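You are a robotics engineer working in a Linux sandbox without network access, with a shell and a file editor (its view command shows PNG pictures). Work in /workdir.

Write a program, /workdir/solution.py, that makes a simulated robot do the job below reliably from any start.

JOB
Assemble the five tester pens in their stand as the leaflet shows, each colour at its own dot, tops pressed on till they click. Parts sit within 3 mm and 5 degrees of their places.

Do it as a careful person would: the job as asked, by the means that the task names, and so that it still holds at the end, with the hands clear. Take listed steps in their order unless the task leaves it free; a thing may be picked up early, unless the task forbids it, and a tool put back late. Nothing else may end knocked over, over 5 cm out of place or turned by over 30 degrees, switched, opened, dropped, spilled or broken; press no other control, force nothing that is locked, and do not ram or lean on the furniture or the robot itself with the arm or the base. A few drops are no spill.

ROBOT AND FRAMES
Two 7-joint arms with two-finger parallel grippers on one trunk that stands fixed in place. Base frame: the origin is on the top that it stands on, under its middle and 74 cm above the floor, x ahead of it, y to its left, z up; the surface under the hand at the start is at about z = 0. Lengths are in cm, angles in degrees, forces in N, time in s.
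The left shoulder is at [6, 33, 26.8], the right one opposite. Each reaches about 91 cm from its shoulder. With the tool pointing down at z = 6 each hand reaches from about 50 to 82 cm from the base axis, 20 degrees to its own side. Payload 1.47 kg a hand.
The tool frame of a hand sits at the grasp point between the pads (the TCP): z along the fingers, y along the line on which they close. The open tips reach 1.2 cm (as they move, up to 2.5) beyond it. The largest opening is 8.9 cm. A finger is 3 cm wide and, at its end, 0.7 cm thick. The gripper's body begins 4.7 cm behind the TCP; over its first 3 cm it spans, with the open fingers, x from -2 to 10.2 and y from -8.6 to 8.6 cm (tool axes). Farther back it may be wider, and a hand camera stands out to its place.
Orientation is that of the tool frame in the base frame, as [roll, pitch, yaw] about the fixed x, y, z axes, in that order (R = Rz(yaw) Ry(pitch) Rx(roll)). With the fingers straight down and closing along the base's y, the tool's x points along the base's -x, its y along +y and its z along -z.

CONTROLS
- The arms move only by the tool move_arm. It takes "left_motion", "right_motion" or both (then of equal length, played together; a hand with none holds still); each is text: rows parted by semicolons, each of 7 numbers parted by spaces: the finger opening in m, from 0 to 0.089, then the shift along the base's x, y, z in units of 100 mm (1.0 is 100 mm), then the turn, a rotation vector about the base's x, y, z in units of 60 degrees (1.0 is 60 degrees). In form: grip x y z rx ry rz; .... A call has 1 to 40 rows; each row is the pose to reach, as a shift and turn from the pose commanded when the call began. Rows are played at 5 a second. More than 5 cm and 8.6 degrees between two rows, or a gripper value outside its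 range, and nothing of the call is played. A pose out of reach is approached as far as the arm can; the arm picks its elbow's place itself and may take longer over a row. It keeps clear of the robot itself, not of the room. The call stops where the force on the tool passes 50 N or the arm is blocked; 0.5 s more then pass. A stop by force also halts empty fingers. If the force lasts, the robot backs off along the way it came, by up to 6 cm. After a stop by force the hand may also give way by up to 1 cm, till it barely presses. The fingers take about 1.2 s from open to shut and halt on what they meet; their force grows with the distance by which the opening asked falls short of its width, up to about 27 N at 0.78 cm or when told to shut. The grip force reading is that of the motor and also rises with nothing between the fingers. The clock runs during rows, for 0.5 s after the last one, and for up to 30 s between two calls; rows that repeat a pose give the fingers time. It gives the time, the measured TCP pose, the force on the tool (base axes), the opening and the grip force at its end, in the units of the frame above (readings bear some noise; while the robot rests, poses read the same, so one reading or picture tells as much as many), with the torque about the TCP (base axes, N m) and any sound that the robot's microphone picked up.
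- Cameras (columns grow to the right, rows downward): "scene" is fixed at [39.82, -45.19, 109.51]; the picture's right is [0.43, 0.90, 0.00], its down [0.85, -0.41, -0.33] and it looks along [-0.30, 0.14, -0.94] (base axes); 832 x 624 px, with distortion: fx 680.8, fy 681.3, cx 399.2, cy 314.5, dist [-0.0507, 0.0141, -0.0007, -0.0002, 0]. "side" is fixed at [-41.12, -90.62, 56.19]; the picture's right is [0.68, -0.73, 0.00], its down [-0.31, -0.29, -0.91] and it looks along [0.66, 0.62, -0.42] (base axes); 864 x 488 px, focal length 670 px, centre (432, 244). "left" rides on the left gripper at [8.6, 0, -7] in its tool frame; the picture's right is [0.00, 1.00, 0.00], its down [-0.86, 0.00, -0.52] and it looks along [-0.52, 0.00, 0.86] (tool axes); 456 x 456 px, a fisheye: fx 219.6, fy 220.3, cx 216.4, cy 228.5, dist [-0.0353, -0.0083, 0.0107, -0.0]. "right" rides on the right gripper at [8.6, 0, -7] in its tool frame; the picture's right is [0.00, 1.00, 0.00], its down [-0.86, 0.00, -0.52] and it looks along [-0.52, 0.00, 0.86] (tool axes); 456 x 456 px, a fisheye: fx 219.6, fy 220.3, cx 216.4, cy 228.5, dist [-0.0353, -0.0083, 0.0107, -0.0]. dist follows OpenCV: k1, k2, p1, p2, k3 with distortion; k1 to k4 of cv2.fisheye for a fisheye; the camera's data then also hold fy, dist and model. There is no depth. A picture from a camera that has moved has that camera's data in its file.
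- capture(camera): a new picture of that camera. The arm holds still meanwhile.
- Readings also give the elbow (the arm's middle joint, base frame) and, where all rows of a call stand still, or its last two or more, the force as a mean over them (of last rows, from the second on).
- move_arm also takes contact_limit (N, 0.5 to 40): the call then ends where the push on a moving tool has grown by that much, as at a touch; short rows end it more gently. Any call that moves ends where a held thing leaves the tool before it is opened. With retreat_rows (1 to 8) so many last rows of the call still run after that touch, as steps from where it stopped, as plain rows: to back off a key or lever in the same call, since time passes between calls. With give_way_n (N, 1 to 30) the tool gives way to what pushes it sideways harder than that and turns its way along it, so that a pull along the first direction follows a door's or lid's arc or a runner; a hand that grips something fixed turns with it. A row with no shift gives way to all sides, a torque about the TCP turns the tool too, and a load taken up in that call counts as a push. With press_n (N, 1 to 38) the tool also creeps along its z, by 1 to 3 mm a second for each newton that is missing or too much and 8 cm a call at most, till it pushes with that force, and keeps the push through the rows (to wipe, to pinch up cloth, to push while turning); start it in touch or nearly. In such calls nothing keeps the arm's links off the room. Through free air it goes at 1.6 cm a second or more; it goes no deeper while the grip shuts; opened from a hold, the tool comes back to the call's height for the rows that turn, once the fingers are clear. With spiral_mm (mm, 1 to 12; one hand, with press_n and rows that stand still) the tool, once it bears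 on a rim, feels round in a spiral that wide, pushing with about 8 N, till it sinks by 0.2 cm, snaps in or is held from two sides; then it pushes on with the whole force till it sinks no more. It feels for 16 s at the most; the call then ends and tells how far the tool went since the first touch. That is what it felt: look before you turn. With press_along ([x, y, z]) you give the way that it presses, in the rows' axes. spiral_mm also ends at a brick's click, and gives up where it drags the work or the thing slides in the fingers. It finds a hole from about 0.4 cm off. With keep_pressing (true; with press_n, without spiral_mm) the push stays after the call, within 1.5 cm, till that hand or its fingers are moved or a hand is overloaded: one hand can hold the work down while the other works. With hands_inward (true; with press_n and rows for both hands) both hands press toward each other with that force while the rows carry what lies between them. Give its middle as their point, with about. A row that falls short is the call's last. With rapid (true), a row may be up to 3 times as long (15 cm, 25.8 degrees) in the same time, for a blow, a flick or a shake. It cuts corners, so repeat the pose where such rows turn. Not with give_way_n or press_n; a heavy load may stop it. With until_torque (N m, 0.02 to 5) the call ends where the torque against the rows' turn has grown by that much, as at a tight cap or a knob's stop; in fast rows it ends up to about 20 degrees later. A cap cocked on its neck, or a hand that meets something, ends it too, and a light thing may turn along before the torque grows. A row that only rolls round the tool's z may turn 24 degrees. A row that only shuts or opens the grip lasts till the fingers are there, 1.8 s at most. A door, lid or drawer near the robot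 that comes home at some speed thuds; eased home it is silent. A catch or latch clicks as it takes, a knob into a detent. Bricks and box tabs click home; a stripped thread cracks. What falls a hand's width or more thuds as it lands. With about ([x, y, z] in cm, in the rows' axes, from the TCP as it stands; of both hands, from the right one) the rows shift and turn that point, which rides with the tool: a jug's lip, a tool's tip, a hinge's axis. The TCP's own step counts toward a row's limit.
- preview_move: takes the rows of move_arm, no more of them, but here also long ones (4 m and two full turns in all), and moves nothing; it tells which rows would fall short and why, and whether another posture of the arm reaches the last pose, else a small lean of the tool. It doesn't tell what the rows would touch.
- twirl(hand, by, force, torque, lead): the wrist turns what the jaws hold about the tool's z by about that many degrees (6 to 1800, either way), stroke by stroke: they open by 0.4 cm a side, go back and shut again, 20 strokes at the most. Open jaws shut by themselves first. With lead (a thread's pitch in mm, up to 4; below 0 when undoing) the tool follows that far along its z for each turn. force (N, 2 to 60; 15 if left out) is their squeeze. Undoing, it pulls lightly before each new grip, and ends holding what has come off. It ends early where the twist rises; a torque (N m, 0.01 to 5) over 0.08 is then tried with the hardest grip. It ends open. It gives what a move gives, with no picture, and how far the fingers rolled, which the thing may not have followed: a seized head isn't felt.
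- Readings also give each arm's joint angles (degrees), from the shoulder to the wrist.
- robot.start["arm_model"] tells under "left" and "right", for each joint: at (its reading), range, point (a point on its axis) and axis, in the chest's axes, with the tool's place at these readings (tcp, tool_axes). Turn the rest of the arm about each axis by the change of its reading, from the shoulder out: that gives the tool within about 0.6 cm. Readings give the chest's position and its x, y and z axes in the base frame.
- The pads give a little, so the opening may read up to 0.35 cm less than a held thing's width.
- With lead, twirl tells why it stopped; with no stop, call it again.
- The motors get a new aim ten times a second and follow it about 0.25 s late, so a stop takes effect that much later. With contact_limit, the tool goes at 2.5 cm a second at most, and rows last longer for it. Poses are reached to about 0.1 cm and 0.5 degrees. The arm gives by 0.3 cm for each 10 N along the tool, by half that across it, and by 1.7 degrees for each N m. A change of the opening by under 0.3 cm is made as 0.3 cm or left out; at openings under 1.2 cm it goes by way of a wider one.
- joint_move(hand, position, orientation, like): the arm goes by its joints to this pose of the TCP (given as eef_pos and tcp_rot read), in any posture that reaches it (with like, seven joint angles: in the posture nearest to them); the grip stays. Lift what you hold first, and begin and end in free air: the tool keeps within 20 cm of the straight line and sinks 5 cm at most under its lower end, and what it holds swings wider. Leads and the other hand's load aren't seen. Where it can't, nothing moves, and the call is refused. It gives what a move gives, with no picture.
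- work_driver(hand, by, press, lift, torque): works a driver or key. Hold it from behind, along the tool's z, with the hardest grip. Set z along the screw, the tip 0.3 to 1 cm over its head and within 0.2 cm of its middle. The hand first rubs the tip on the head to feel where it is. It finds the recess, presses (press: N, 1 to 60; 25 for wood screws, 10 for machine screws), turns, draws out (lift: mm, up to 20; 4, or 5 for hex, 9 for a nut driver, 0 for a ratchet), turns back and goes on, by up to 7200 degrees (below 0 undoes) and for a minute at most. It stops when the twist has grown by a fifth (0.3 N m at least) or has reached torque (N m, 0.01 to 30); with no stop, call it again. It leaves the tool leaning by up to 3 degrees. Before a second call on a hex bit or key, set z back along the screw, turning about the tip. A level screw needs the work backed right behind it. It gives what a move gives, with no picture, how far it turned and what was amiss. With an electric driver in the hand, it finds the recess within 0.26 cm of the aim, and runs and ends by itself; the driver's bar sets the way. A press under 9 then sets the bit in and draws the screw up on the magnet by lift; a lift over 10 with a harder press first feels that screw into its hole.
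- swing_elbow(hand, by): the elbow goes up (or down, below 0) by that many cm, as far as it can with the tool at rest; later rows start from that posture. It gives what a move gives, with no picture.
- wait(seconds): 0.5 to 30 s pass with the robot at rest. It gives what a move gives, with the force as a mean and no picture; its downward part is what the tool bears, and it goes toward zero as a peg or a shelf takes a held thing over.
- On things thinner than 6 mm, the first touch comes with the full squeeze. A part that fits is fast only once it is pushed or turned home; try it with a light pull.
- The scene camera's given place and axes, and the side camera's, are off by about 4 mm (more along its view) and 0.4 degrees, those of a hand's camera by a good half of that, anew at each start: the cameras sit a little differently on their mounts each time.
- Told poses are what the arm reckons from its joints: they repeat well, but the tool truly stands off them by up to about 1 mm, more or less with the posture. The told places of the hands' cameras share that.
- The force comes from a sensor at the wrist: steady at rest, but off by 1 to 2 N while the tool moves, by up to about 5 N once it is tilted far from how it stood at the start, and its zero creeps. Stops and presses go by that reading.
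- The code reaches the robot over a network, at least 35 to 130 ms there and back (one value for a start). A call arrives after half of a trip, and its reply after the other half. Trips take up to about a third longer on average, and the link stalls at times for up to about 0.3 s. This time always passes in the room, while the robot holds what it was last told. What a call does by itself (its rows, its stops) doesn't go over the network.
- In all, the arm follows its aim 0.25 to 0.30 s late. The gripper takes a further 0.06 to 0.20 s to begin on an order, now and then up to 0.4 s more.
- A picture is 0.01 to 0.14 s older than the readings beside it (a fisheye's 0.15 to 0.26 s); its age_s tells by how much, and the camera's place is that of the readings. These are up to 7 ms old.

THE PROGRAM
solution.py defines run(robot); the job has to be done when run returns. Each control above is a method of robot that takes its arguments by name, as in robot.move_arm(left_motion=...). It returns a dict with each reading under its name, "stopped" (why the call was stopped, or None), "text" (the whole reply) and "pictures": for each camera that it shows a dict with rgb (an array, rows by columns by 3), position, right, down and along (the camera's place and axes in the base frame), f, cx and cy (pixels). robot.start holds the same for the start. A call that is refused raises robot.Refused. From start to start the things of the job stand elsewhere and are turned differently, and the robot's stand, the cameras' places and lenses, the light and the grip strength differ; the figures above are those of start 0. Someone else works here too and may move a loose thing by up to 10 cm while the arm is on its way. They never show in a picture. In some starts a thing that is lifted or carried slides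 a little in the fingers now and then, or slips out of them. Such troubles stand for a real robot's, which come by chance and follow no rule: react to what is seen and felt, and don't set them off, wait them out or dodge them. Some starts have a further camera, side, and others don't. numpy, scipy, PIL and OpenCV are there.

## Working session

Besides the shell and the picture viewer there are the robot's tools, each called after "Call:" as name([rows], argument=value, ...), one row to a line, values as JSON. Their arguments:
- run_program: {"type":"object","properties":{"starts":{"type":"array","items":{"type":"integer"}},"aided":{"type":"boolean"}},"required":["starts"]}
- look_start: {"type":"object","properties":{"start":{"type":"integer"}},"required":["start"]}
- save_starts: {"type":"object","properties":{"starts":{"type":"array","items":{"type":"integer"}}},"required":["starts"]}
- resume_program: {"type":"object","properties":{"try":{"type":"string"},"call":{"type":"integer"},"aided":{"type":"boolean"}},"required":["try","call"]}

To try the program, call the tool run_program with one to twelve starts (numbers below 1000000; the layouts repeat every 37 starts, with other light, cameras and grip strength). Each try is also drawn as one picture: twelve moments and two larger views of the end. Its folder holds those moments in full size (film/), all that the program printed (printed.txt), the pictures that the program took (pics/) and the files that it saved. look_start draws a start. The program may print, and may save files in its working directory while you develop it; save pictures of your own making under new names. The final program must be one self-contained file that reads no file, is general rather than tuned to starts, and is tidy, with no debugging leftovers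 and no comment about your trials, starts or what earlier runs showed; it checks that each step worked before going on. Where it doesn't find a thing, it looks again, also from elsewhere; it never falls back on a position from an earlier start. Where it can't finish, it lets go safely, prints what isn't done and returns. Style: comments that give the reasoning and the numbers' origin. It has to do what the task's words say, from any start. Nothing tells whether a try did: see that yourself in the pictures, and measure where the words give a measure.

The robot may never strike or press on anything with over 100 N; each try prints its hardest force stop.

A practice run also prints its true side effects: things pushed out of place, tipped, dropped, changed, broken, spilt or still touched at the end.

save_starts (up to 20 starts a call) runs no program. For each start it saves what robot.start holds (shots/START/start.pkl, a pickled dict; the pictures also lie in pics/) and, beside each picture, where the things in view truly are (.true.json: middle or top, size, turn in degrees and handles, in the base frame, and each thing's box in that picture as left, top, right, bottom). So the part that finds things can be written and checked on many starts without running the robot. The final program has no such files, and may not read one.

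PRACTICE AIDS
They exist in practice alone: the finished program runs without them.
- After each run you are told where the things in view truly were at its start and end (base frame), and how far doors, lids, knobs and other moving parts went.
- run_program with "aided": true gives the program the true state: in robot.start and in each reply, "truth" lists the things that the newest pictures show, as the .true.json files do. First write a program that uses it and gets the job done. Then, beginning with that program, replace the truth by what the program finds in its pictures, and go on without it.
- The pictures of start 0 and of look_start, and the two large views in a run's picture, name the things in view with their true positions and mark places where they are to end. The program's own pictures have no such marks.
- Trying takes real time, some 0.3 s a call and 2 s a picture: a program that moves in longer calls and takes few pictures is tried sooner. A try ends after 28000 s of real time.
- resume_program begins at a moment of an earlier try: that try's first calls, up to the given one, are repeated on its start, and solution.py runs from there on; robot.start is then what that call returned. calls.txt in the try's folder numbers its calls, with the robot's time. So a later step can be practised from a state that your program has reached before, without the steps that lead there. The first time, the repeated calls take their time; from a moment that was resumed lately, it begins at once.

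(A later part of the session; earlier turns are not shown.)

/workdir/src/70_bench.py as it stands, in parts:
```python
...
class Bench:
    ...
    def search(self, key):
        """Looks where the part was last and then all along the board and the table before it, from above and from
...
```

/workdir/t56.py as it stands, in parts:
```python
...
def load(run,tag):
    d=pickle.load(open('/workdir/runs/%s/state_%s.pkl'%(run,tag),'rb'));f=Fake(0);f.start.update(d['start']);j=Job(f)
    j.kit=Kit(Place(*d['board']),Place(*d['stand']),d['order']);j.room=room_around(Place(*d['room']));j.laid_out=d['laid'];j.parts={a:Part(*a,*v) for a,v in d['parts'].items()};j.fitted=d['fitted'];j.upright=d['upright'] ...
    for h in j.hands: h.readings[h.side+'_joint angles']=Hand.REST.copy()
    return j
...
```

```bash
cd /workdir; grep -E "#4(2[6-9]|3[0-8]) " runs/053_start213/all.txt | cut -c1-140; for r in runs/04[6-9]* runs/053*; do python3 - $r <<'P'
import sys,re,pickle,os,numpy as np
r=sys.argv[1]
t=open(r+'/printed.txt').read()
if ' f 15 ' in t and os.path.exists(r+'/state_top.pkl'):
    h=pickle.load(open(r+'/state_top.pkl','rb'))['home'][:2]
    for l in t.split('\n'):
        if ' f 15 ' in l: p=l
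        m=re.search(r'review.*board \[(.*)\] (.*)',l)
        if m:
            b=np.array([float(x) for x in m.group(1).split()])[:2];print(r[5:],p[5:],'| moved',(b-h).round(2),m.group(2))
P
done
```

```text
  #426 join l [46.69, -9.3, 48.47] F [-0.7, 0.8, 1.0] w 2.18 [] <genexpr> travel [47.6, -9.9, -1.8, 108.6, 2.9, 32.6, -1.1]
  #427 join l [39.28, 24.11, 78.19] F [-0.9, 0.6, 0.6] w 2.18 [] <genexpr> travel [15.2, -45.0, -0.1, 105.1, 0.1, 40.1, -0.4]
  #428 join r [43.14, -41.62, 36.08] F [0.6, 0.7, 1.3] w 4.99 [] <genexpr> travel [-4.6, -36.8, -10.0, 134.8, 2.1, 59.7, 62.7]
  #429 join r [38.54, -43.2, 28.1] F [1.3, 0.4, 0.3] w 4.99 [] <genexpr> travel [-10.5, -34.6, -10.5, 141.4, 3.6, 64.2, 80.0]
  #430 join r [25.63, -40.34, 15.06] F [1.0, 0.5, 1.4] w 4.99 [] <genexpr> travel [-23.0, -29.1, -11.5, 156.4, 9.1, 74.0, 141.6]
  #431 move r [25.67, -40.35, 9.08] F [0.7, 0.5, 1.4] w 4.99 [] reach lower [-22.2, -20.1, -12.2, 161.0, 11.2, 61.0, 137.4]
  #432 move r [25.69, -40.37, 7.05] F [0.9, 0.4, 1.4] w 4.99 [] lower push [-21.7, -16.2, -12.4, 162.0, 12.6, 56.3, 135.6]
  #433 move r [26.0, -36.14, 7.22] F [1.4, -10.2, 3.0] w 5.18 [] push f [-17.7, -21.7, -7.6, 166.4, 16.8, 54.9, 141.5]
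  #434 move r [25.91, -36.22, 7.17] F [1.8, -4.2, 2.6] w 5.09 [] push f [-17.9, -21.2, -7.9, 166.3, 16.8, 55.0, 140.8]
  #435 move r [25.76, -36.21, 7.53] F [0.0, -2.8, 2.2] w 5.06 ['stopped in row 1 (right hand): the force on the tool changed by as much as w
  #436 join r [29.09, -30.68, 11.56] F [0.7, 0.1, 0.6] w 4.99 [] <genexpr> travel [5.9, -27.7, -10.3, 161.4, 7.8, 59.5, 91.5]
  #437 join r [30.32, -23.6, 16.09] F [0.8, -0.1, 0.6] w 4.99 [] <genexpr> travel [27.7, -32.1, -11.2, 156.1, 0.7, 63.1, 40.1]
  #438 join r [27.78, -14.32, 19.89] F [0.7, -0.2, 0.4] w 4.99 [] <genexpr> travel [54.5, -35.1, -15.6, 151.8, -4.9, 64.1, -28.3]
046_start119 push l [  5.  24.  90. -25.] [4.6  0.01] f 15 c3.5 gone 4.3 | moved [ 2.16 -0.08] 3.2
046_start127 push l [  5.  24.  90. -10.] [4.6 0. ] f 15 c1.5 gone 4.2 | moved [ 2.17 -0.03] 3.1
047_start128 push r [  5.  24. -90. -40.] [ 4.6 -0. ] f 15 c3.8 gone 4.3 | moved [ 2.12 -0.04] 3.1
047_start130 push l [  5.  24.  90. -32.] [4.6 0. ] f 15 c4.6 gone 3.7 | moved [1.96 0.01] 2.7
047_start139 push r [  5.  24. -90. -10.] [-0.   4.6] f 15 c1.7 gone 4.2 | moved [0.4 4.4] 1.4
047_start141 push r [  5.  24. -90. -40.] [ 4.6  -0.01] f 15 c3.3 gone 4.3 | moved [ 2.12 -0.14] 3.0
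047_start143 push l [  5.  24.  90. -10.] [ 4.6  -0.01] f 15 c1.5 gone 4.2 | moved [ 2.21 -0.01] 3.0
048_start118 push l [ 5. 24. 90. 32.] [ 4.6 -0. ] f 15 c5.3 gone 3.7 | moved [ 1.91 -0.01] 2.7
048_start139 push r [  5.  24. -90. -10.] [-0.   4.6] f 15 c1.7 gone 3.8 | moved [-0.07  3.11] 0.7
048_start141 push r [  5.  24. -90. -40.] [ 4.6  -0.01] f 15 c3.5 gone 4.5 | moved [ 2.2  -0.06] 3.2
048_start143 push l [  5.  24.  90. -10.] [ 4.6  -0.01] f 15 c1.6 gone 4.1 | moved [ 2.28 -0.09] 3.1
053_start185 push r [  5.  24. -90.  25.] [ 4.6 -0. ] f 15 c3.3 gone 4.2 | moved [2.09 0.07] 3.0
053_start185 push r [  5.  24. -90.  25.] [ 4.6 -0. ] f 15 c3.3 gone 4.2 | moved [2.08 0.02] 3.0
053_start187 push r [  8.5  14.  -90.  -18. ] [-0.01  4.6 ] f 15 c1.9 gone 4.3 | moved [0.12 3.64] 1.2
053_start192 push l [ 5. 24. 90. 32.] [ 4.6  -0.01] f 15 c5.0 gone 3.8 | moved [ 2. -0.] 2.8
053_start193 push l [  5.  24.  90. -32.] [ 4.6  -0.01] f 15 c3.0 gone 3.8 | moved [ 1.95 -0.01] 2.8
053_start202 push r [  5.  24. -90. -40.] [ 4.6 -0. ] f 15 c3.9 gone 4.5 | moved [ 2.27 -0.08] 3.1
053_start204 push l [  5.  24.  90. -32.] [4.6 0. ] f 15 c4.8 gone 4.1 | moved [ 2.08 -0.11] 3.0
053_start213 push r [  5.  24. -90. -10.] [-0.   4.6] f 15 c1.8 gone 4.2 | moved [0.45 4.9 ] 1.6
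053_start217 push l [  5.  24.  90. -10.] [ 4.6  -0.01] f 15 c1.5 gone 4.1 | moved [ 2.23 -0.01] 3.1
053_start218 push r [  5.  24. -90. -40.] [4.6 0. ] f 15 c3.2 gone 4.4 | moved [ 2.24 -0.02] 3.1
```

```bash
cd /workdir; ls; wc -l src/*.py; cat src/80_handling.py
```

```text
__pycache__
a.txt
aid.py
b.txt
build.sh
cal.pkl
data.py
dbg.py
dir.pkl
e1.py
e2.py
e3.py
e4.py
e5.py
ed.py
exp.py
exp_collect.py
fix.pkl
inj.py
job0.py
k0.py
kin0.py
lib0.py
o0.pkl
o0.txt
o1.pkl
o1.txt
off.py
pics
res.sh
runs
saved.py
shots
solution.py
src
src_026
src_039
src_044
src_047
src_050
st.py
start0
t1.py
t10.py
t11.py
t12.py
t13.py
t14.py
t15.py
t16.py
t17.py
t18.py
t19.py
t2.py
t20.py
t21.py
t22.py
t23.py
t24.py
t25.py
t26.py
t27.py
t28.py
t29.py
t3.py
t30.py
t31.py
t32.py
t33.py
t34.py
t35.py
t4.py
t40.py
t41.py
t42.py
t43.py
t44.py
t45.py
t46.py
t47.py
t48.py
t49.py
t5.py
t50.py
t51.py
t52.py
t53.py
t54.py
t55.py
t56.py
t57.py
t6.py
t60.py
t61.py
t62.py
t63.py
t7.py
t8.py
t9.py
truth.py
tw.py
v
    19 src/00_head.py
   102 src/10_geometry.py
   132 src/20_body.py
   218 src/30_motion.py
    49 src/40_parts.py
   102 src/45_kit.py
   178 src/50_holds.py
   391 src/60_seeing.py
   271 src/70_bench.py
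   251 src/80_handling.py
   247 src/85_job.py
     9 src/90_run.py
  1969 total
# ---------------------------------------------------------------- reaching, taking and moving parts

HOVER = 8.0
# How far each part's tip is taken past its rim: a barrel until its shoulder meets the hole's edge, a refill until
# the fingers are 0.5 cm over the barrel, a top by the length of its spigot.
DEPTH = {'barrel': 1.8, 'refill': 8.6, 'top': 0.8}
# The cost of a place from which a part can't be fitted. Some chance is added, so that it doesn't come to lie at
# the same one over and over.
NO_PROSPECT = 25


class Option(collections.namedtuple('Option', 'cost hand hold q')):
    """A hand's posture above a hold."""

    @property
    def effort(self):
        """The cost with the way there, and with the other arm's way to its rest."""
        return self.cost + np.linalg.norm(self.q - self.hand.q) / 150 + 1.5 * (not self.hand.other.parked)


def easiest(options):
    return min(options, key=lambda option: option.effort, default=None)


class Handling(Bench):
    """`aimed` are the holds gone to in the present step, and `shunned` those of steps that failed. `prospects` keeps
    for the present step what it would cost to fit a part from each place that it might be laid at."""

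    def __init__(self, robot):
        super().__init__(robot)
        self.aimed, self.shunned, self.prospects, self.taken = [], [], {}, None
        self.laid_out, self.slides = set(), 0

    def options(self, hands, holds, rise, solids, way=None):
        """The postures from which a hand can come down by `rise` to one of the holds, and go on along the way."""
        found, shifts = [], [rise * UP, np.zeros(3)] + ([] if way is None else [way])
        for hand in hands if holds else ():
            positions, R = np.array([hold.position + shifts for hold in holds]), np.array([hold.R for hold in holds])
            q, cost = hand.postures(positions, R, PALM_BALLS, solids, seeds=np.clip(200 // len(holds), 8, 40))
            cost += [[hold.cost + 1.5 * sum(map(hold.resembles, self.shunned))] for hold in holds]
            found += [Option(cost[i, j], hand, holds[i], q[i, j]) for i, j in zip(*np.nonzero(np.isfinite(cost)))]
        return found

    def visit(self, option, what):
        """Brings the option's hand above its hold."""
        if option is None:
            raise Trouble('no hand gets to the ' + what)
        _, hand, hold, q = option
        self.aimed.append(hold)
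        if not hand.held:
            hand.set_opening(hold.opening)
        self.go(hand, q)
        self.check_grip(hand)
        return hand, hold

    def fittings(self, hand, held, width):
        """The options for bringing the held part to full depth in its place."""
        kind, colour = held.key
        solids = self.obstacles(held.key, *self.fitted.intersection(pen(colour)))
        holds = standing_holds(held, self.kit.hole(colour) + (RIM[kind] - DEPTH[kind]) * UP, width)
        return self.options([hand], clear_holds(holds, solids), DEPTH[kind] + 5, solids)

    def placing(self, hand, held, R, width):
        """The best option for laying the held part on a free spot, or None. It may end a little off, so spots away
        from walls are better, and what counts most is that it can be taken for fitting as it then lies."""
        handiest, best = [], None
        for spot in self.kit.spots():
            holds = lying_holds(held, R, self.kit, spot, width)
            if holds and set(self.lying_near(spot, held.length + 2)) <= {held.key}:
                solids = self.around(holds[0].part, held.key)
                narrow = max(0, 5 - clearance(self.kit.walls, (spot + UP)[None], 0))
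                options = [option._replace(cost=option.cost + narrow)
                           for option in self.options([hand], clear_holds(holds, solids), HOVER, solids)]
                handiest += filter(None, (easiest(o for o in options if o.hold is hold) for hold in holds))
        for option in sorted(handiest, key=lambda option: option.effort):
            # A prospect of 4 is good enough to stop looking.
            if best and option.effort + 4 > best.effort:
                break
            part, place = option.hold.part, option.hold.style
            if place not in self.prospects:
                then = self.plan(part, square_holds(part), self.on_to_stand)
                self.prospects[place] = then.cost if then else NO_PROSPECT + hand.random.uniform(0, 4)
            best = easiest(filter(None, (best, option._replace(cost=option.cost + self.prospects[place]))))
        return best

    def on_to_stand(self, starts):
        """Adds to options that hold a part alike what it costs to go on and fit it."""
        hand, hold, q = starts[0].hand, starts[0].hold, np.array([start.q for start in starts])
        onward = np.min([np.full(len(q), np.inf)] + [end.cost + np.linalg.norm(q - end.q, axis=1) / 150
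                                                     for end in self.fittings(hand, hold.held, hold.width)], 0)
        return [start._replace(cost=start.cost + more) for start, more in zip(starts, onward)]

    def on_to_spot(self, starts):
        """The easiest of the options if its part can be laid down, and dearer if that leads no further."""
        start = easiest(starts)
        end = self.placing(start.hand, start.hold.held, start.hold.R, start.hold.width)
        return [start._replace(cost=start.cost + 12 * (end.cost > NO_PROSPECT))] if end else []

    def plan(self, part, holds, onward, bound=np.inf):
        """The best option for taking the part and going onward with it at an effort below the bound, or None."""
        solids, best = self.around(part, part.key), None
        hands = sorted(self.hands, key=lambda hand: hand.parked)
        for hand, group in itertools.product(hands, by_style(clear_holds(holds, solids))):
            bound = best.effort if best else bound
            if Option(group[0].cost, hand, None, hand.q).effort < bound:
                starts = [start for start in self.options([hand], group[:24], HOVER, solids) if start.effort < bound]
                best = easiest(start for start in starts and onward(starts) if start.effort < bound) or best
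        return best

    def lower(self, hand, hold):
        """Comes down to the hold, the last 2 cm slowly and ready to stop at a touch."""
        hand.reach(hold.position + 2 * UP, hold.R, contact_limit=6)
        hand.aim(np.zeros(3), hold.position + 2 * UP)
        hand.shift(hold.position - hand.position, step=0.4, contact_limit=4)
        if hand.position[2] > hold.position[2] + 0.25:
            raise Trouble('the fingers met something on their way down')

    def take(self, option, loosely=False):
        """Takes and lifts the option's part. It is looked at once more first, as it may have been moved meanwhile;
        after two setbacks it has been inspected from elsewhere, and that counts for more."""
        hand, hold = self.visit(option, option.hold.part.name)
        part = self.glance(hand, hold.part) or self.setbacks[hold.part.key] >= 2 and hold.part
        if not part:
            raise Trouble('the %s is not where it was' % hold.part.name)
        self.taken = hold = hold.following(part)
        self.unsure.update(set(self.lying_near(part.centre, 5)) if part.kind == 'top' else ())
        self.lower(hand, hold)
        if part.kind == 'refill' and not part.upright:
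            # It is so thin that the fingertips have to touch what it lies on.
            hand.shift(-0.2 * UP, step=0.05, contact_limit=1.5)
        held = part.in_tool(hand.position, hand.R)
        # The full squeeze comes at 0.78 cm under the part's width.
        hand.set_opening(0 if loosely else max(hold.width - 0.9, 0))
        least, most = (0.3, part.length + 0.4) if loosely else (hold.width - 0.35, hold.width + 0.3)
        if not least < hand.width < most:
            width = hand.width
            hand.set_opening(hold.opening)
            raise Trouble('the fingers closed to %.1f cm on the %s' % (width, part.name))
        hand.grip, hand.heard = (0.55 if loosely else hand.width), ''
        del self.parts[part.key]
        # A move ends early if the part turns between the pads.
        lifted = hand.position + HOVER * UP
        for _ in range(3):
            if not hand.shift(lifted - hand.position)['stopped']:
                break
        hand.held = hold.gripped(held, hand.width)
        self.check_grip(hand)

    def check_grip(self, hand):
        if hand.held and hand.width < hand.grip - 0.25:
            part, hand.held = hand.load, None
            self.last_seen[part.key] = part.centre
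            self.unsure.update(self.lying_near(part.centre, 8))
            raise Trouble('the %s slipped from the fingers' % part.name)

    def let_go(self, hand, part, opening, rise):
        hand.set_opening(opening)
        hand.held, self.parts[part.key] = None, part
        hand.shift(rise * UP)

    def set_down(self, option):
        """Lowers the held part to the option's hold until it touches, and leaves it there."""
        hand, hold = self.visit(option, 'place for the part that it holds')
        hand.reach(hold.position + 5 * UP, hold.R, contact_limit=6)
        hand.aim(np.zeros(3), hold.position + 5 * UP)
        hand.shift(hold.position - 0.1 * UP - hand.position, step=0.3, contact_limit=2.5)
        self.unsure.add(hold.part.key)
        self.let_go(hand, hold.part, max(hold.opening, hand.width + 0.6), HOVER)

    def put_back(self, hand):
        self.set_down(easiest(self.options([hand], [self.taken], HOVER, self.around(self.taken.part))))

    def lay_down(self, hand):
        self.set_down(self.placing(hand, hand.held, self.taken.R, hand.width))

    def move_out(self, key, bound):
        """Lifts a lying part out of a corner and lays it where it can be taken properly."""
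        part = self.parts[key]
        option = not part.upright and self.plan(part, loose_holds(part), self.on_to_spot, bound)
        if option:
            self.take(option, loosely=True)
            self.lay_down(option.hand)
            self.laid_out.add(key)
        return bool(option)

    def pushes(self, point, way, depth, solids, staying):
        """The options for pushing at a point: clear of all solids at first, and of those `staying` along the way."""
        holds = clear_holds(clear_holds(pad_pushes(point, way, depth), solids), staying, np.outer((0.33, 0.67, 1), way))
        return self.options(self.hands, [group[0] for group in by_style(holds)], HOVER, solids, way)

    def push(self, option, way, force):
        """Gives how far the hand got."""
        hand, hold = self.visit(option, 'place to push at')
        self.lower(hand, hold)
        hand.shift(way, step=0.3, contact_limit=force)
        gone = (hand.position - hold.position) @ unit(way)
        hand.shift(-0.3 * unit(way))
        hand.shift(HOVER * UP, contact_limit=8)
        return gone

    def sweep(self, key):
        """Pushes parts that lie too close to each other and to the walls toward a place with room for the fingers,
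        1 cm beyond one's ends and 2.8 cm to its sides. It goes 6 cm at a time, since they turn and roll on the way."""
        keys, steps, ways = self.lying_near(self.parts[key].centre, 7), np.arange(2, 24, 0.5), {}
        parts = [self.parts[key] for key in keys]
        for last, direction in itertools.product(parts, heading(self.kit.board.yaw + np.arange(4) * 90)):
            ahead = [part for part in parts if (part.centre - last.centre) @ direction > -0.5
                     and abs(np.cross(part.centre - last.centre, direction)[2]) < 2.8]
            cores = np.array([part.at(np.linspace(1.8, part.length - 1.8, 4)) for part in ahead])
            room = clearance(self.kit.walls + FEET, cores + np.multiply.outer(steps, direction)[:, None, None], 0)
            blocked = (room < [part.radius - 0.25 for part in ahead]).any(1)
            cost = 0.15 * steps + 4 * np.maximum(0, 2.8 - room.max(1)) + 99 * np.cumsum(blocked)
            if cost.min() < 6:
                way = direction * (min(steps[cost.argmin()], 6) + GOOD_GAP)
                point = last.centre + direction * ((last.outline() @ direction).min() - GOOD_GAP)
                option = easiest(self.pushes(point, way, last.radius - FLOOR_GAP, self.around(last),
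                                             self.around(last, *(part.key for part in ahead))))
                if option:
                    ways[option.effort + 3 * cost.min()] = option, way, ahead
        if not ways:
            return False
        option, way, ahead = ways[min(ways)]
        self.unsure.update(keys)
        gone = self.push(option, way, 4)
        for part in ahead:
            self.parts[part.key] = part.placed(part.tip + unit(way) * max(gone - GOOD_GAP, 0), part.axis)
        if gone < 1.5:
            raise Trouble('the parts jammed')
        return True

    def slide_board(self, key, within, pushes):
        """Close to its own feet the robot can hardly bring its hands down. A part on the board within so many cm
        of one is brought out by pushing the board away at the refills' block, unless that has been done so often.
        The board may end 5 cm out of place, so each push is kept short enough to leave it within 4.5 cm."""
        centre, block = self.parts[key].centre, self.kit.wood[1]
        outward = min(((centre - foot.centre) * [1, 1, 0] for foot in FEET), key=np.linalg.norm)
        if self.slides >= pushes or np.linalg.norm(outward) > within or self.kit.plate.distance(centre) > 1:
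            return False
        staying = [self.kit.holder] + self.room + [solid for key in self.fitted for solid in self.parts[key].solids()]
        moved = self.kit.board.origin - self.board_home
        for direction in sorted(heading(self.kit.board.yaw + np.array([0, 90, -90])), key=lambda d: -d @ outward)[:2]:
            far = np.sqrt(max(4.5 ** 2 - np.cross(moved, direction)[2] ** 2, 0)) - moved @ direction
            way = direction * (min(far, 4) + 0.6)
            point = block.centre + (block.half[2] - 0.8) * UP
            point -= direction * (np.abs(direction @ block.axes) @ block.half + 0.6)
            option = far > 1 and easiest(self.pushes(point, way, 0.8, self.obstacles(), staying))
            if option:
                self.doubtful, self.slides = True, self.slides + 1
                self.push(option, way, 15)
                return True
        return False
```

```bash
cd /workdir; cat src/30_motion.py; cat build.sh; cat dbg.py
```

```text
# ---------------------------------------------------------------- moving

class Trouble(Exception):
    """A step did not work out; the caller may look again and retry."""


class Balls:
    def __init__(self, centres, radii):
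        self.centres, self.radii = centres, radii

    def distance(self, points):
        squared = (np.einsum('...i,...i', points, points)[..., None] - 2 * points @ self.centres.T
                   + np.einsum('ki,ki->k', self.centres, self.centres))
        return (np.sqrt(np.maximum(squared, 0)) - self.radii).min(-1)


def apart(a, b):
    """How far postures differ, in degrees weighed by how much of the arm each joint moves."""
    return np.linalg.norm((a - b) * [1.5, 1.5, 1, 1.2, 0.6, 0.6, 0.4], axis=-1)


def passable(a, b, fit):
    return fit(np.linspace(a, b, int(apart(a, b) / 2) + 3)[1:-1]).all()


def join_postures(start, goal, fit, random):
    """A chain of postures with only fit ones between them, or None. Two trees grow from the ends in turn, toward
    each other and toward chance postures ever farther from the straight way."""
    trees = [[start]], [[goal]]
    for growth in range(160):
        tree, other = trees[growth % 2], trees[1 - growth % 2]
        noise = random.normal(0, min(15 + 2 * growth, 90), (12, 7)) * random.uniform(0.2, 1, (12, 1))
        chance = start + random.uniform(-0.3, 1.3, (12, 1)).clip(0, 1) * (goal - start) + noise
        aims = np.vstack([chain[-1] for chain in other[-6:]] + [chance])
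        tips = np.array([chain[-1] for chain in tree])
        nearest = apart(aims[:, None], tips).argmin(1)
        shares = np.minimum(np.arange(2, 50, 2) / (apart(aims, tips[nearest])[:, None] + 1e-9), 1)
        ways = tips[nearest, None] + shares[..., None] * (aims - tips[nearest])[:, None]
        clear = np.cumprod(fit(ways.reshape(-1, 7)).reshape(shares.shape), 1).sum(1)
        for k, met in enumerate(other[-6:]):
            if clear[k] == shares.shape[1] and shares[k, -1] == 1:
                return (tree[nearest[k]] + met[::-1])[::1 - growth % 2 * 2]
        tree += [tree[nearest[k]] + [ways[k, clear[k] - 2]] for k in np.nonzero(clear > 2)[0][::-1]]
    return None


def shortened(chain, fit, random):
    """Cuts the chain's corners wherever that is clear, and then leaves out the postures that aren't needed."""
    for _ in range(40):
        i, j = np.sort(random.integers(1, len(chain), 2))
        a, b = (chain[k] + random.random() * (chain[k - 1] - chain[k]) for k in (i, j))
        if i < j and passable(a, b, fit):
            chain = chain[:i] + [a, b] + chain[j:]
    kept = [0]
    while kept[-1] < len(chain) - 1:
        kept.append(next(k for k in range(len(chain) - 1, 0, -1)
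                         if k == kept[-1] + 1 or passable(chain[kept[-1]], chain[k], fit)))
    return [chain[k] for k in kept]


class Hand:
    """One arm with its gripper and camera. `readings` is shared by both hands; `held` is the part in the fingers,
    in the tool frame."""

    # Resting posture: drawn back over its own foot with the hand 65 cm up, above the other arm's work.
    REST = np.array([15.0, -45.0, 0.0, 105.0, 0.0, 40.0, 0.0])

    def __init__(self, robot, side, readings):
        self.robot, self.side, self.readings = robot, side, readings
        self.arm = Arm(robot.start['arm_model'][side], np.array(robot.start['chest position']))
        self.opening = min(readings[side + '_width'], WIDEST)
        self.held, self.grip, self.other = None, 0, None
        self.mount, self.white = np.zeros(6), np.ones(3)
        self.random, self.heard = np.random.default_rng(0), ''

    position = property(lambda self: np.array(self.readings[self.side + '_eef_pos']))
    R = property(lambda self: Rotation.from_euler('xyz', self.readings[self.side + '_tcp_rot'], True).as_matrix())
    q = property(lambda self: np.array(self.readings[self.side + '_joint angles']))
    width = property(lambda self: self.readings[self.side + '_width'])
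    parked = property(lambda self: np.abs(self.q - self.REST).max() < 12)
    load = property(lambda self: self.held.in_room(self.position, self.R))

    def shape(self):
        """Balls that cover the gripper and what it carries."""
        return np.vstack([hand_balls(max(self.opening, self.width))] + ([self.held.balls()] if self.held else []))

    def as_solid(self, q):
        centres, radii = self.arm.body(q, hand_balls(self.opening))
        return Balls(centres[0], radii)

    def gaps(self, q, on_tool, solids, other_q=None):
        """The least gap to the things around, the mast, the other arm and itself, for each posture. The robot
        halts some way off its own body, so those gaps count as less."""
        centres, radii = self.arm.body(q, on_tool)
        other = self.other.as_solid(self.other.q if other_q is None else other_q)
        free = np.count_nonzero(self.arm.link <= 1)
        around, body = (clearance(these, centres[:, free:], radii[free:]) for these in (solids, MAST + [other]))
        return np.min([around, body - 1.5, self.arm.own_gap(centres, radii)], 0)

    def shift(self, shift, twist=np.zeros(3), step=2.5, rest=1, **options):
        """Goes straight by `shift` in rows of `step` cm (6 degrees at most) and stands for `rest` rows."""
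        count = int(np.clip(np.ceil(max(np.linalg.norm(shift) / step, np.linalg.norm(twist) / 6)), 1, 40 - rest))
        shares = np.minimum(np.arange(1, count + rest + 1) / count, 1)
        rows = '; '.join(' '.join('%.5f' % v for v in [self.opening / 100, *(shift * s / 10), *(twist * s / 60)])
                         for s in shares)
        try:
            reply = self.robot.move_arm(**{self.side + '_motion': rows}, **options)
        except self.robot.Refused as refusal:
            raise Trouble('a move was refused: %s' % refusal)
        self.readings.update(reply)
        self.heard += ' '.join(line for line in reply['text'].splitlines() if line.startswith('heard'))
        return reply

    def reach(self, position, R, **options):
        """A straight move through free air, which has to arrive."""
        twist = Rotation.from_matrix(R @ self.R.T).as_rotvec(degrees=True)
        reply = self.shift(position - self.position, twist * (np.linalg.norm(twist) > 0.3), **options)
        if reply['stopped'] or np.linalg.norm(self.position - position) > 0.5 or angle_between(self.R, R) > 2.5:
            raise Trouble('the %s hand was stopped short' % self.side)

    def aim(self, point, target):
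        """Brings a point of the tool frame to the target. Joint friction leaves each move about 0.05 cm off,
        so smaller errors are not worth a further move."""
        for _ in range(3):
            error = target - self.position - self.R @ point
            if np.linalg.norm(error[:2]) < 0.06 and abs(error[2]) < 0.15:
                break
            self.shift(error * (1 if np.linalg.norm(error) > 0.2 else 0.8), step=1.5)

    def set_opening(self, opening):
        if abs(opening - self.opening) > 0.05:
            self.opening = opening
            self.shift(np.zeros(3), rest=3)

    def look(self):
        """A picture is up to 0.26 s old, so the arm first has to stand still."""
        self.robot.wait(seconds=0.5)
        picture = self.robot.capture(camera=self.side)['pictures'][self.side]
        return View(picture, gripper_outline(self.position, self.R, self.width), self.mount, self.white)

    def route(self, goal, solids, detour):
        """Postures from here to the goal whose straight joint moves keep 2.2 cm clear, or less near an end that is
        itself closer. They go round singular postures, where the robot refuses joint moves, and straighten the wrist
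        only high above everything, as the robot may then swing into another posture than the one asked."""
        ends, shape = np.array([self.q, goal]), self.shape()
        gaps, agility = self.gaps(ends, shape, solids) - 0.3, min(3.5, 0.85 * self.arm.agility(ends).min())
        bend = min(18, 0.85 * np.abs(ends[:, 5]).min())

        def fit(q):
            need, (x, _, z) = np.minimum(2.2, (gaps + 0.02 * apart(q[:, None], ends)).min(1)), self.arm.pose(q)[0].T
            return ((self.gaps(q, shape, solids) > need) & (self.arm.agility(q) > agility) & (self.arm.slack(q) > -0.5)
                    & (x > -15) & ((z > 32) | (np.abs(q[:, 5]) > bend)))

        if not detour and passable(*ends, fit):
            return list(ends)
        chain = join_postures(*ends, fit, self.random)
        if chain is None:
            raise Trouble('no free way for the %s arm' % self.side)
        return chain if detour else shortened(chain, fit, self.random)

    def travel(self, goal, solids):
        """Moves by the joints along a planned route, in legs so short that the arm takes them straight.
        Where a leg is refused or ends in another posture, a new route with shorter legs is planned from there."""
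        for attempt, longest in enumerate((45, 25, 15, 15, 45)):
            nodes = self.route(goal, solids, detour=attempt > 1)
            legs = [a + share * (b - a) for a, b in zip(nodes, nodes[1:]) for share in np.linspace(
                0, 1, 1 + int(np.ceil(np.abs((b - a) * [1, 1, 1, 1, 0.8, 0.8, 0.5]).max() / longest - 0.01)))[1:]]
            if all(self.joint_step(q) for q in legs):
                return
        raise Trouble('the %s arm did not arrive' % self.side)

    def joint_step(self, q):
        position, R = (v[0] for v in self.arm.pose(q))
        try:
            reply = self.robot.joint_move(hand=self.side, position=position.tolist(), like=q.tolist(),
                                          orientation=Rotation.from_matrix(R).as_euler('xyz', True).tolist())
        except self.robot.Refused:
            return False
        self.readings.update(reply)
        if reply['stopped']:
            raise Trouble('the %s arm was stopped on its way' % self.side)
        return np.abs(self.q - q).max() < 20

    def postures(self, stations, R, on_tool, solids, seeds):
        """Postures for several tool poses, each to be taken through its stations (poses x stations x 3).

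        Gives for each pose and seed the posture at the first station and a cost (inf where it won't do).
        Room to the joint limits matters: near one the controller throws the elbow about to get further.
        A wrist bent backward is slow to get into and out of.
        """
        arm, count = self.arm, len(R)
        stations, R = np.repeat(stations, seeds, 0), np.repeat(R, seeds, 0)
        wrist = stations[:, -1] - 25 * R[:, :, 2] - arm.points[0]
        toward = arm.mirror * np.degrees(np.arctan2(wrist[:, 1], wrist[:, 0]))
        q = self.random.normal([0, -10, 0, 125, 0, 60, 0], [30, 20, 0, 15, 60, 35, 110], (len(R), 7))
        q[:, 2] = -q[:, 0]
        q[:, 0] += toward
        q[::seeds] = self.q
        q, cost = np.clip(q, arm.low + 10, arm.high - 10), np.zeros(len(R))
        live = np.arange(len(R))
        for k in range(stations.shape[1] - 1, -1, -1):
            last = k == stations.shape[1] - 1
            found, reached = arm.solve(stations[live, k], R[live], q[live], 30 if last else 8)
            good = reached & (arm.slack(found) > 4) & (last | (np.abs(found - q[live]).max(1) < 35))
            live, found = live[good], found[good]
            if not len(live):
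                break
            gap, agility = self.gaps(found, on_tool, solids, self.REST), arm.agility(found)
            strain = (np.maximum(0, 1 - arm.slack(found) / 25) ** 2 * 3 + np.maximum(0, 1 - gap / 5) ** 2 * 3
                      + np.maximum(0, 1 - agility / 8) ** 2 * 3 + np.maximum(0, np.abs(found[:, 1]) - 60) / 60
                      + 0.7 * (found[:, 5] < 0))
            q[live], cost[live] = found, np.maximum(cost[live], strain)
            live = live[(gap > 0.8) & (agility > 3)]
            if not len(live):
                break
        result = np.full(len(R), np.inf)
        result[live] = cost[live]
        return q.reshape(count, seeds, 7), result.reshape(count, seeds)
#!/bin/bash
# usage: build.sh [extra files...]
cd /workdir
python3 - "$@" <<'P'
import glob,sys
parts=[open(f).read().strip('\n') for f in sorted(glob.glob('src/*.py'))+sys.argv[1:]]
open('solution.py','w').write('\n\n\n'.join(parts)+'\n')
P
import pickle,time,traceback,inspect
np.set_printoptions(precision=2,suppress=True,linewidth=170)
class Spy:
    def __init__(s,r): s.r=r; s.start=r.start; s.Refused=r.Refused; s.log=[]; s.n=0; s.truth={}; s.v=False; s.last=None; s.all=[]
    def __getattr__(s,name):
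        def f(**k):
            s.n+=1
            try: L=getattr(s.r,name)(**k)
            except s.r.Refused as e:
                h=[h for h in JOB.hands if h.side==k.get('hand')]
                s.all.append('#%d REFUSED %s %s'%(s.n,np.round(k.get('like',0)),e));print('  #%d'%s.n,'REFUSED',k.get('hand'),'' if h else str(e)[:150]);raise
            if name=='capture': s.truth={t['name'].replace('pen ','').replace('bare ',''):t for t in L.get('truth',[])}
            elif name!='wait':
                h=k.get('hand') or ('left' if 'left_motion' in k else 'right')
                ex=[l for l in L['text'].split('\n') if not l.startswith(('left_','right_','chest','time','head','left joints','right joints'))]
                s.last=' '.join(map(str,['  #%d'%s.n,name[:4],h[0],L[h+'_eef_pos'],'F',L[h+'_force'],'w',L[h+'_width'],[e[:110] for e in ex]]))
                s.all.append(s.last+' '+inspect.stack()[2].function+' '+inspect.stack()[3].function+' '+str(L[h+'_joint angles']))
                if name=='joint_move' and np.abs(np.array(L[h+'_joint angles'])-k['like']).max()>25: print('  #%d other posture'%s.n,np.round(k['like']),np.round(L[h+'_joint angles']))
                if s.v or [l for l in ex if l!='heard: snap' and 'changed by as much' not in l]: print(s.last)
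            return L
        return f
def wrap(cls,name,after=None,before=None):
    old=getattr(cls,name)
    def f(self,*a,**k):
        if before: before(self,*a,**k)
        r=old(self,*a,**k)
        if after: after(self,r,*a,**k)
        return r
    setattr(cls,name,f)
def off(part):
    t=SPY.truth.get(part.name)
    return '?' if t is None else '%s tilt %d'%(np.array(t['centre'])-part.centre,t['tilt'])
def on_look(hand,view):
    tag=inspect.stack()[2].function
    SPY.log.append(dict(n=SPY.n,tag=tag,side=hand.side,picture=view.picture,position=hand.position,R=hand.R,width=hand.width,mount=hand.mount,white=hand.white,truth=SPY.truth,held=hand.held and (hand.held.key,hand.held.tip,hand.held.axis),
       parts={k:(p.tip,p.axis) for k,p in JOB.parts.items()},cur=CUR[0],order=JOB.kit and JOB.kit.order,kit=JOB.kit and (JOB.kit.board.origin.copy(),JOB.kit.board.yaw,JOB.kit.stand.origin.copy(),JOB.kit.stand.yaw)))
    if hand.held:
        t=SPY.truth.get(hand.held.name)
        if t:
            e=(np.array(t['centre'])-hand.load.centre)@hand.R
            if np.linalg.norm(e)>.33 or abs(t['tilt']-np.degrees(np.arccos(abs(hand.load.axis[2]))))>3 and abs(t['tilt']-90)>6: print('  #%d'%SPY.n,'HELD off',hand.held.name,e,'tilt',t['tilt'])
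    for k in JOB.fitted:
        p=JOB.parts[k];t=SPY.truth.get(p.name)
        if t and k[0]=='top' and not JOB.doubtful:
            bad=t['tilt']>1 or np.linalg.norm(np.array(t['centre'])-p.centre)>.33
            if bad!=(k in BAD): BAD.symmetric_difference_update([k]);print('  #%d'%SPY.n,'LEANS' if bad else 'straight',p.name,off(p))
CUR=[None];BAD=set();BEFORE={}
def on_take(job,o,**k):
    p=o.hold.part;CUR[0]=p.key;t=SPY.truth.get(p.name)
    if p.kind!='barrel' and not p.upright and (p.kind!='top' or o.effort>9 or t and np.linalg.norm(t['centre']-p.centre)>.3): print('#%d'%SPY.n,'take',*p.key,o.hand.side[0],np.array(o.hold.style),'c%.1f/%.0f'%(o.hold.cost,o.effort),'op %.1f'%o.hold.opening,off(p))
def on_glance(j,r,hand,p):
    t=SPY.truth.get(p.name)
    if r is None or t and np.linalg.norm(t['centre']-r.centre)>.3: print('  #%d GLANCE'%SPY.n,p.name,r and r.centre-p.centre,off(r or p))
def on_update(j,r,views,keys,*_):
    for k in keys:
        a,b=BEFORE.get(k),j.parts.get(k)
        if a and b is None: print('  #%d LOST'%SPY.n,*k)
        elif a and len(BEFORE)>5 and SPY.truth.get(b.name) and np.linalg.norm(SPY.truth[b.name]['centre']-b.centre)>.35: print('  #%d WRONG'%SPY.n,*k,off(b))
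def on_off(j,r,k,views):
    t=SPY.truth.get('%s %s'%k[::-1]);tr=t and np.array(t['centre'])-j.kit.fitted(*k).centre
    if (r is None or abs(r[2])>.3 or np.linalg.norm(r[:2])>.15) if k[0]=='top' else (r is not None and r[2]>.8 or len(views)<3): print('  #%d seat'%SPY.n,*k,len(views),r,'true',tr)
def on_advance(j,todo):
    dump(j,todo[0][0])
    if todo[0][0]=='top' or sum(j.setbacks.values())>=1: dump(j,str(SPY.n))
def hooks():
    wrap(Hand,'look',on_look);wrap(Job,'take',before=on_take);wrap(Job,'glance',on_glance)
    wrap(Job,'feel',lambda j,r,*a:FEEL.append('%.2f%s'%(r[0],'*' if r[1] else '')))
    wrap(Job,'insert',lambda j,r,*a:len(FEEL)>1 and print('  #%d feel'%SPY.n,CUR[0],*FEEL),lambda *a:FEEL.clear())
    wrap(Job,'press',lambda j,r,h,k,*a:k in j.clicked or print('  #%d NO SNAP'%SPY.n,CUR[0],*FEEL))
    wrap(Job,'survey',lambda j,r:len(j.parts)<15 and print('#%d'%SPY.n,'survey misses',[k for k in PARTS if k not in j.parts]))
    #wrap(Job,'find_stand_again',lambda j,r,*a:j.doubtful and print('  STAND',j.kit.stand.origin,'%.1f'%j.kit.stand.yaw,'board',j.kit.board.origin,'%.1f'%j.kit.board.yaw))
    wrap(Job,'off_seat',on_off)
    wrap(Job,'straighten',before=lambda j,k:k[0]=='top' and print('  #%d straighten'%SPY.n,*k))
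    for n in ('search','push_home'): wrap(Job,n,before=lambda j,k,n=n:print('  #%d'%SPY.n,n,*k))
    wrap(Job,'update',on_update,lambda j,*a:(BEFORE.clear(),BEFORE.update(j.parts)))
    wrap(Job,'advance',before=on_advance)
    wrap(Job,'inspect_height',lambda j,r,k:(j.parts[k] is not BEFORE.get('h')) and print('  #%d PROPPED'%SPY.n,*k,BEFORE['h'].centre,j.parts[k].centre,off(j.parts[k])),lambda j,k:BEFORE.update(h=j.parts[k]))
    wrap(Job,'push',lambda j,r,o,way,f:print('#%d'%SPY.n,'push',o.hand.side[0],np.array(o.hold.style),way[:2],'f',f,'c%.1f'%o.cost,'gone %.1f'%r))
    wrap(Job,'recover',before=lambda j:print(SPY.last[:90]))
    wrap(Job,'review',lambda j,r:print('  #%d review'%SPY.n,'stand',j.kit.stand.origin,'%.1f'%j.kit.stand.yaw,'board',j.kit.board.origin,'%.1f'%j.kit.board.yaw))
DUMPED=set()
def dump(j,tag):
    if tag in DUMPED: return
    DUMPED.add(tag)
    k=j.kit
    pickle.dump(dict(n=SPY.n,laid=j.laid_out,room=(j.room[0].zones[2].centre+39.7*j.room[0].zones[2].axes[:,0],bearing(j.room[0].zones[2].axes[:,0])),board=(k.board.origin,k.board.yaw),stand=(k.stand.origin,k.stand.yaw),order=k.order,parts={a:(p.tip,p.axis) for a,p in j.parts.items()},fitted=j.fitted,confirmed=j.confirmed,clicked=j.clicked,upright=j.upright,unsure=j.unsure,slid=j.slides,home=j.board_home,sob=(j.stand_on_board.origin,j.stand_on_board.yaw),doubtful=j.doubtful,last_seen=j.last_seen,
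      hands=[(h.mount,h.white,h.opening) for h in j.hands],start={a:SPY.start[a] for a in ('arm_model','chest position')}),open('state_%s.pkl'%tag,'wb'))
def restore(robot,path):
    global SPY,JOB
    d=pickle.load(open(path,'rb'));SPY=Spy(robot);SPY.n=d['n'];SPY.start=dict(robot.start,**d['start']);hooks();j=JOB=Job(SPY)
    j.kit=Kit(Place(*d['board']),Place(*d['stand']),d['order']);j.room=room_around(Place(*d.get('room',d['board'])));j.laid_out=d.get('laid',set());j.parts={a:Part(*a,*v) for a,v in d['parts'].items()};j.fitted=d['fitted'];j.upright=d['upright'];j.confirmed=d.get('confirmed',{k for k in j.fitted if k[0]!='top'});j.clicked=d.get('clicked',set(j.fitted));j.unsure=d.get('unsure',set(j.parts)-j.fitted);j.slides=int(d.get('slid',0));j.board_home=d.get('home',d['board'][0]);j.stand_on_board=Place(*d.get('sob',d['stand']));j.doubtful=d.get('doubtful',False);j.last_seen=d.get('last_seen',{})
    for h,(m,w,o) in zip(j.hands,d['hands']): h.mount,h.white,h.opening=m,w,o
    return j
def finish(f):
    try: f()
    except Exception: print(traceback.format_exc()[-900:])
    try: JOB.leave()
    except Exception: print(traceback.format_exc()[-500:])
    print('END missing',[k for k in PARTS if k not in JOB.confirmed],'n',SPY.n,'cpu %d'%time.process_time())
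    pickle.dump(SPY.log,open('log.pkl','wb'));open('all.txt','w').write('\n'.join(SPY.all))
FEEL=[]
def run(robot):
    global SPY,JOB
    SPY=Spy(robot);hooks();JOB=Job(SPY)
    finish(JOB.work)
```

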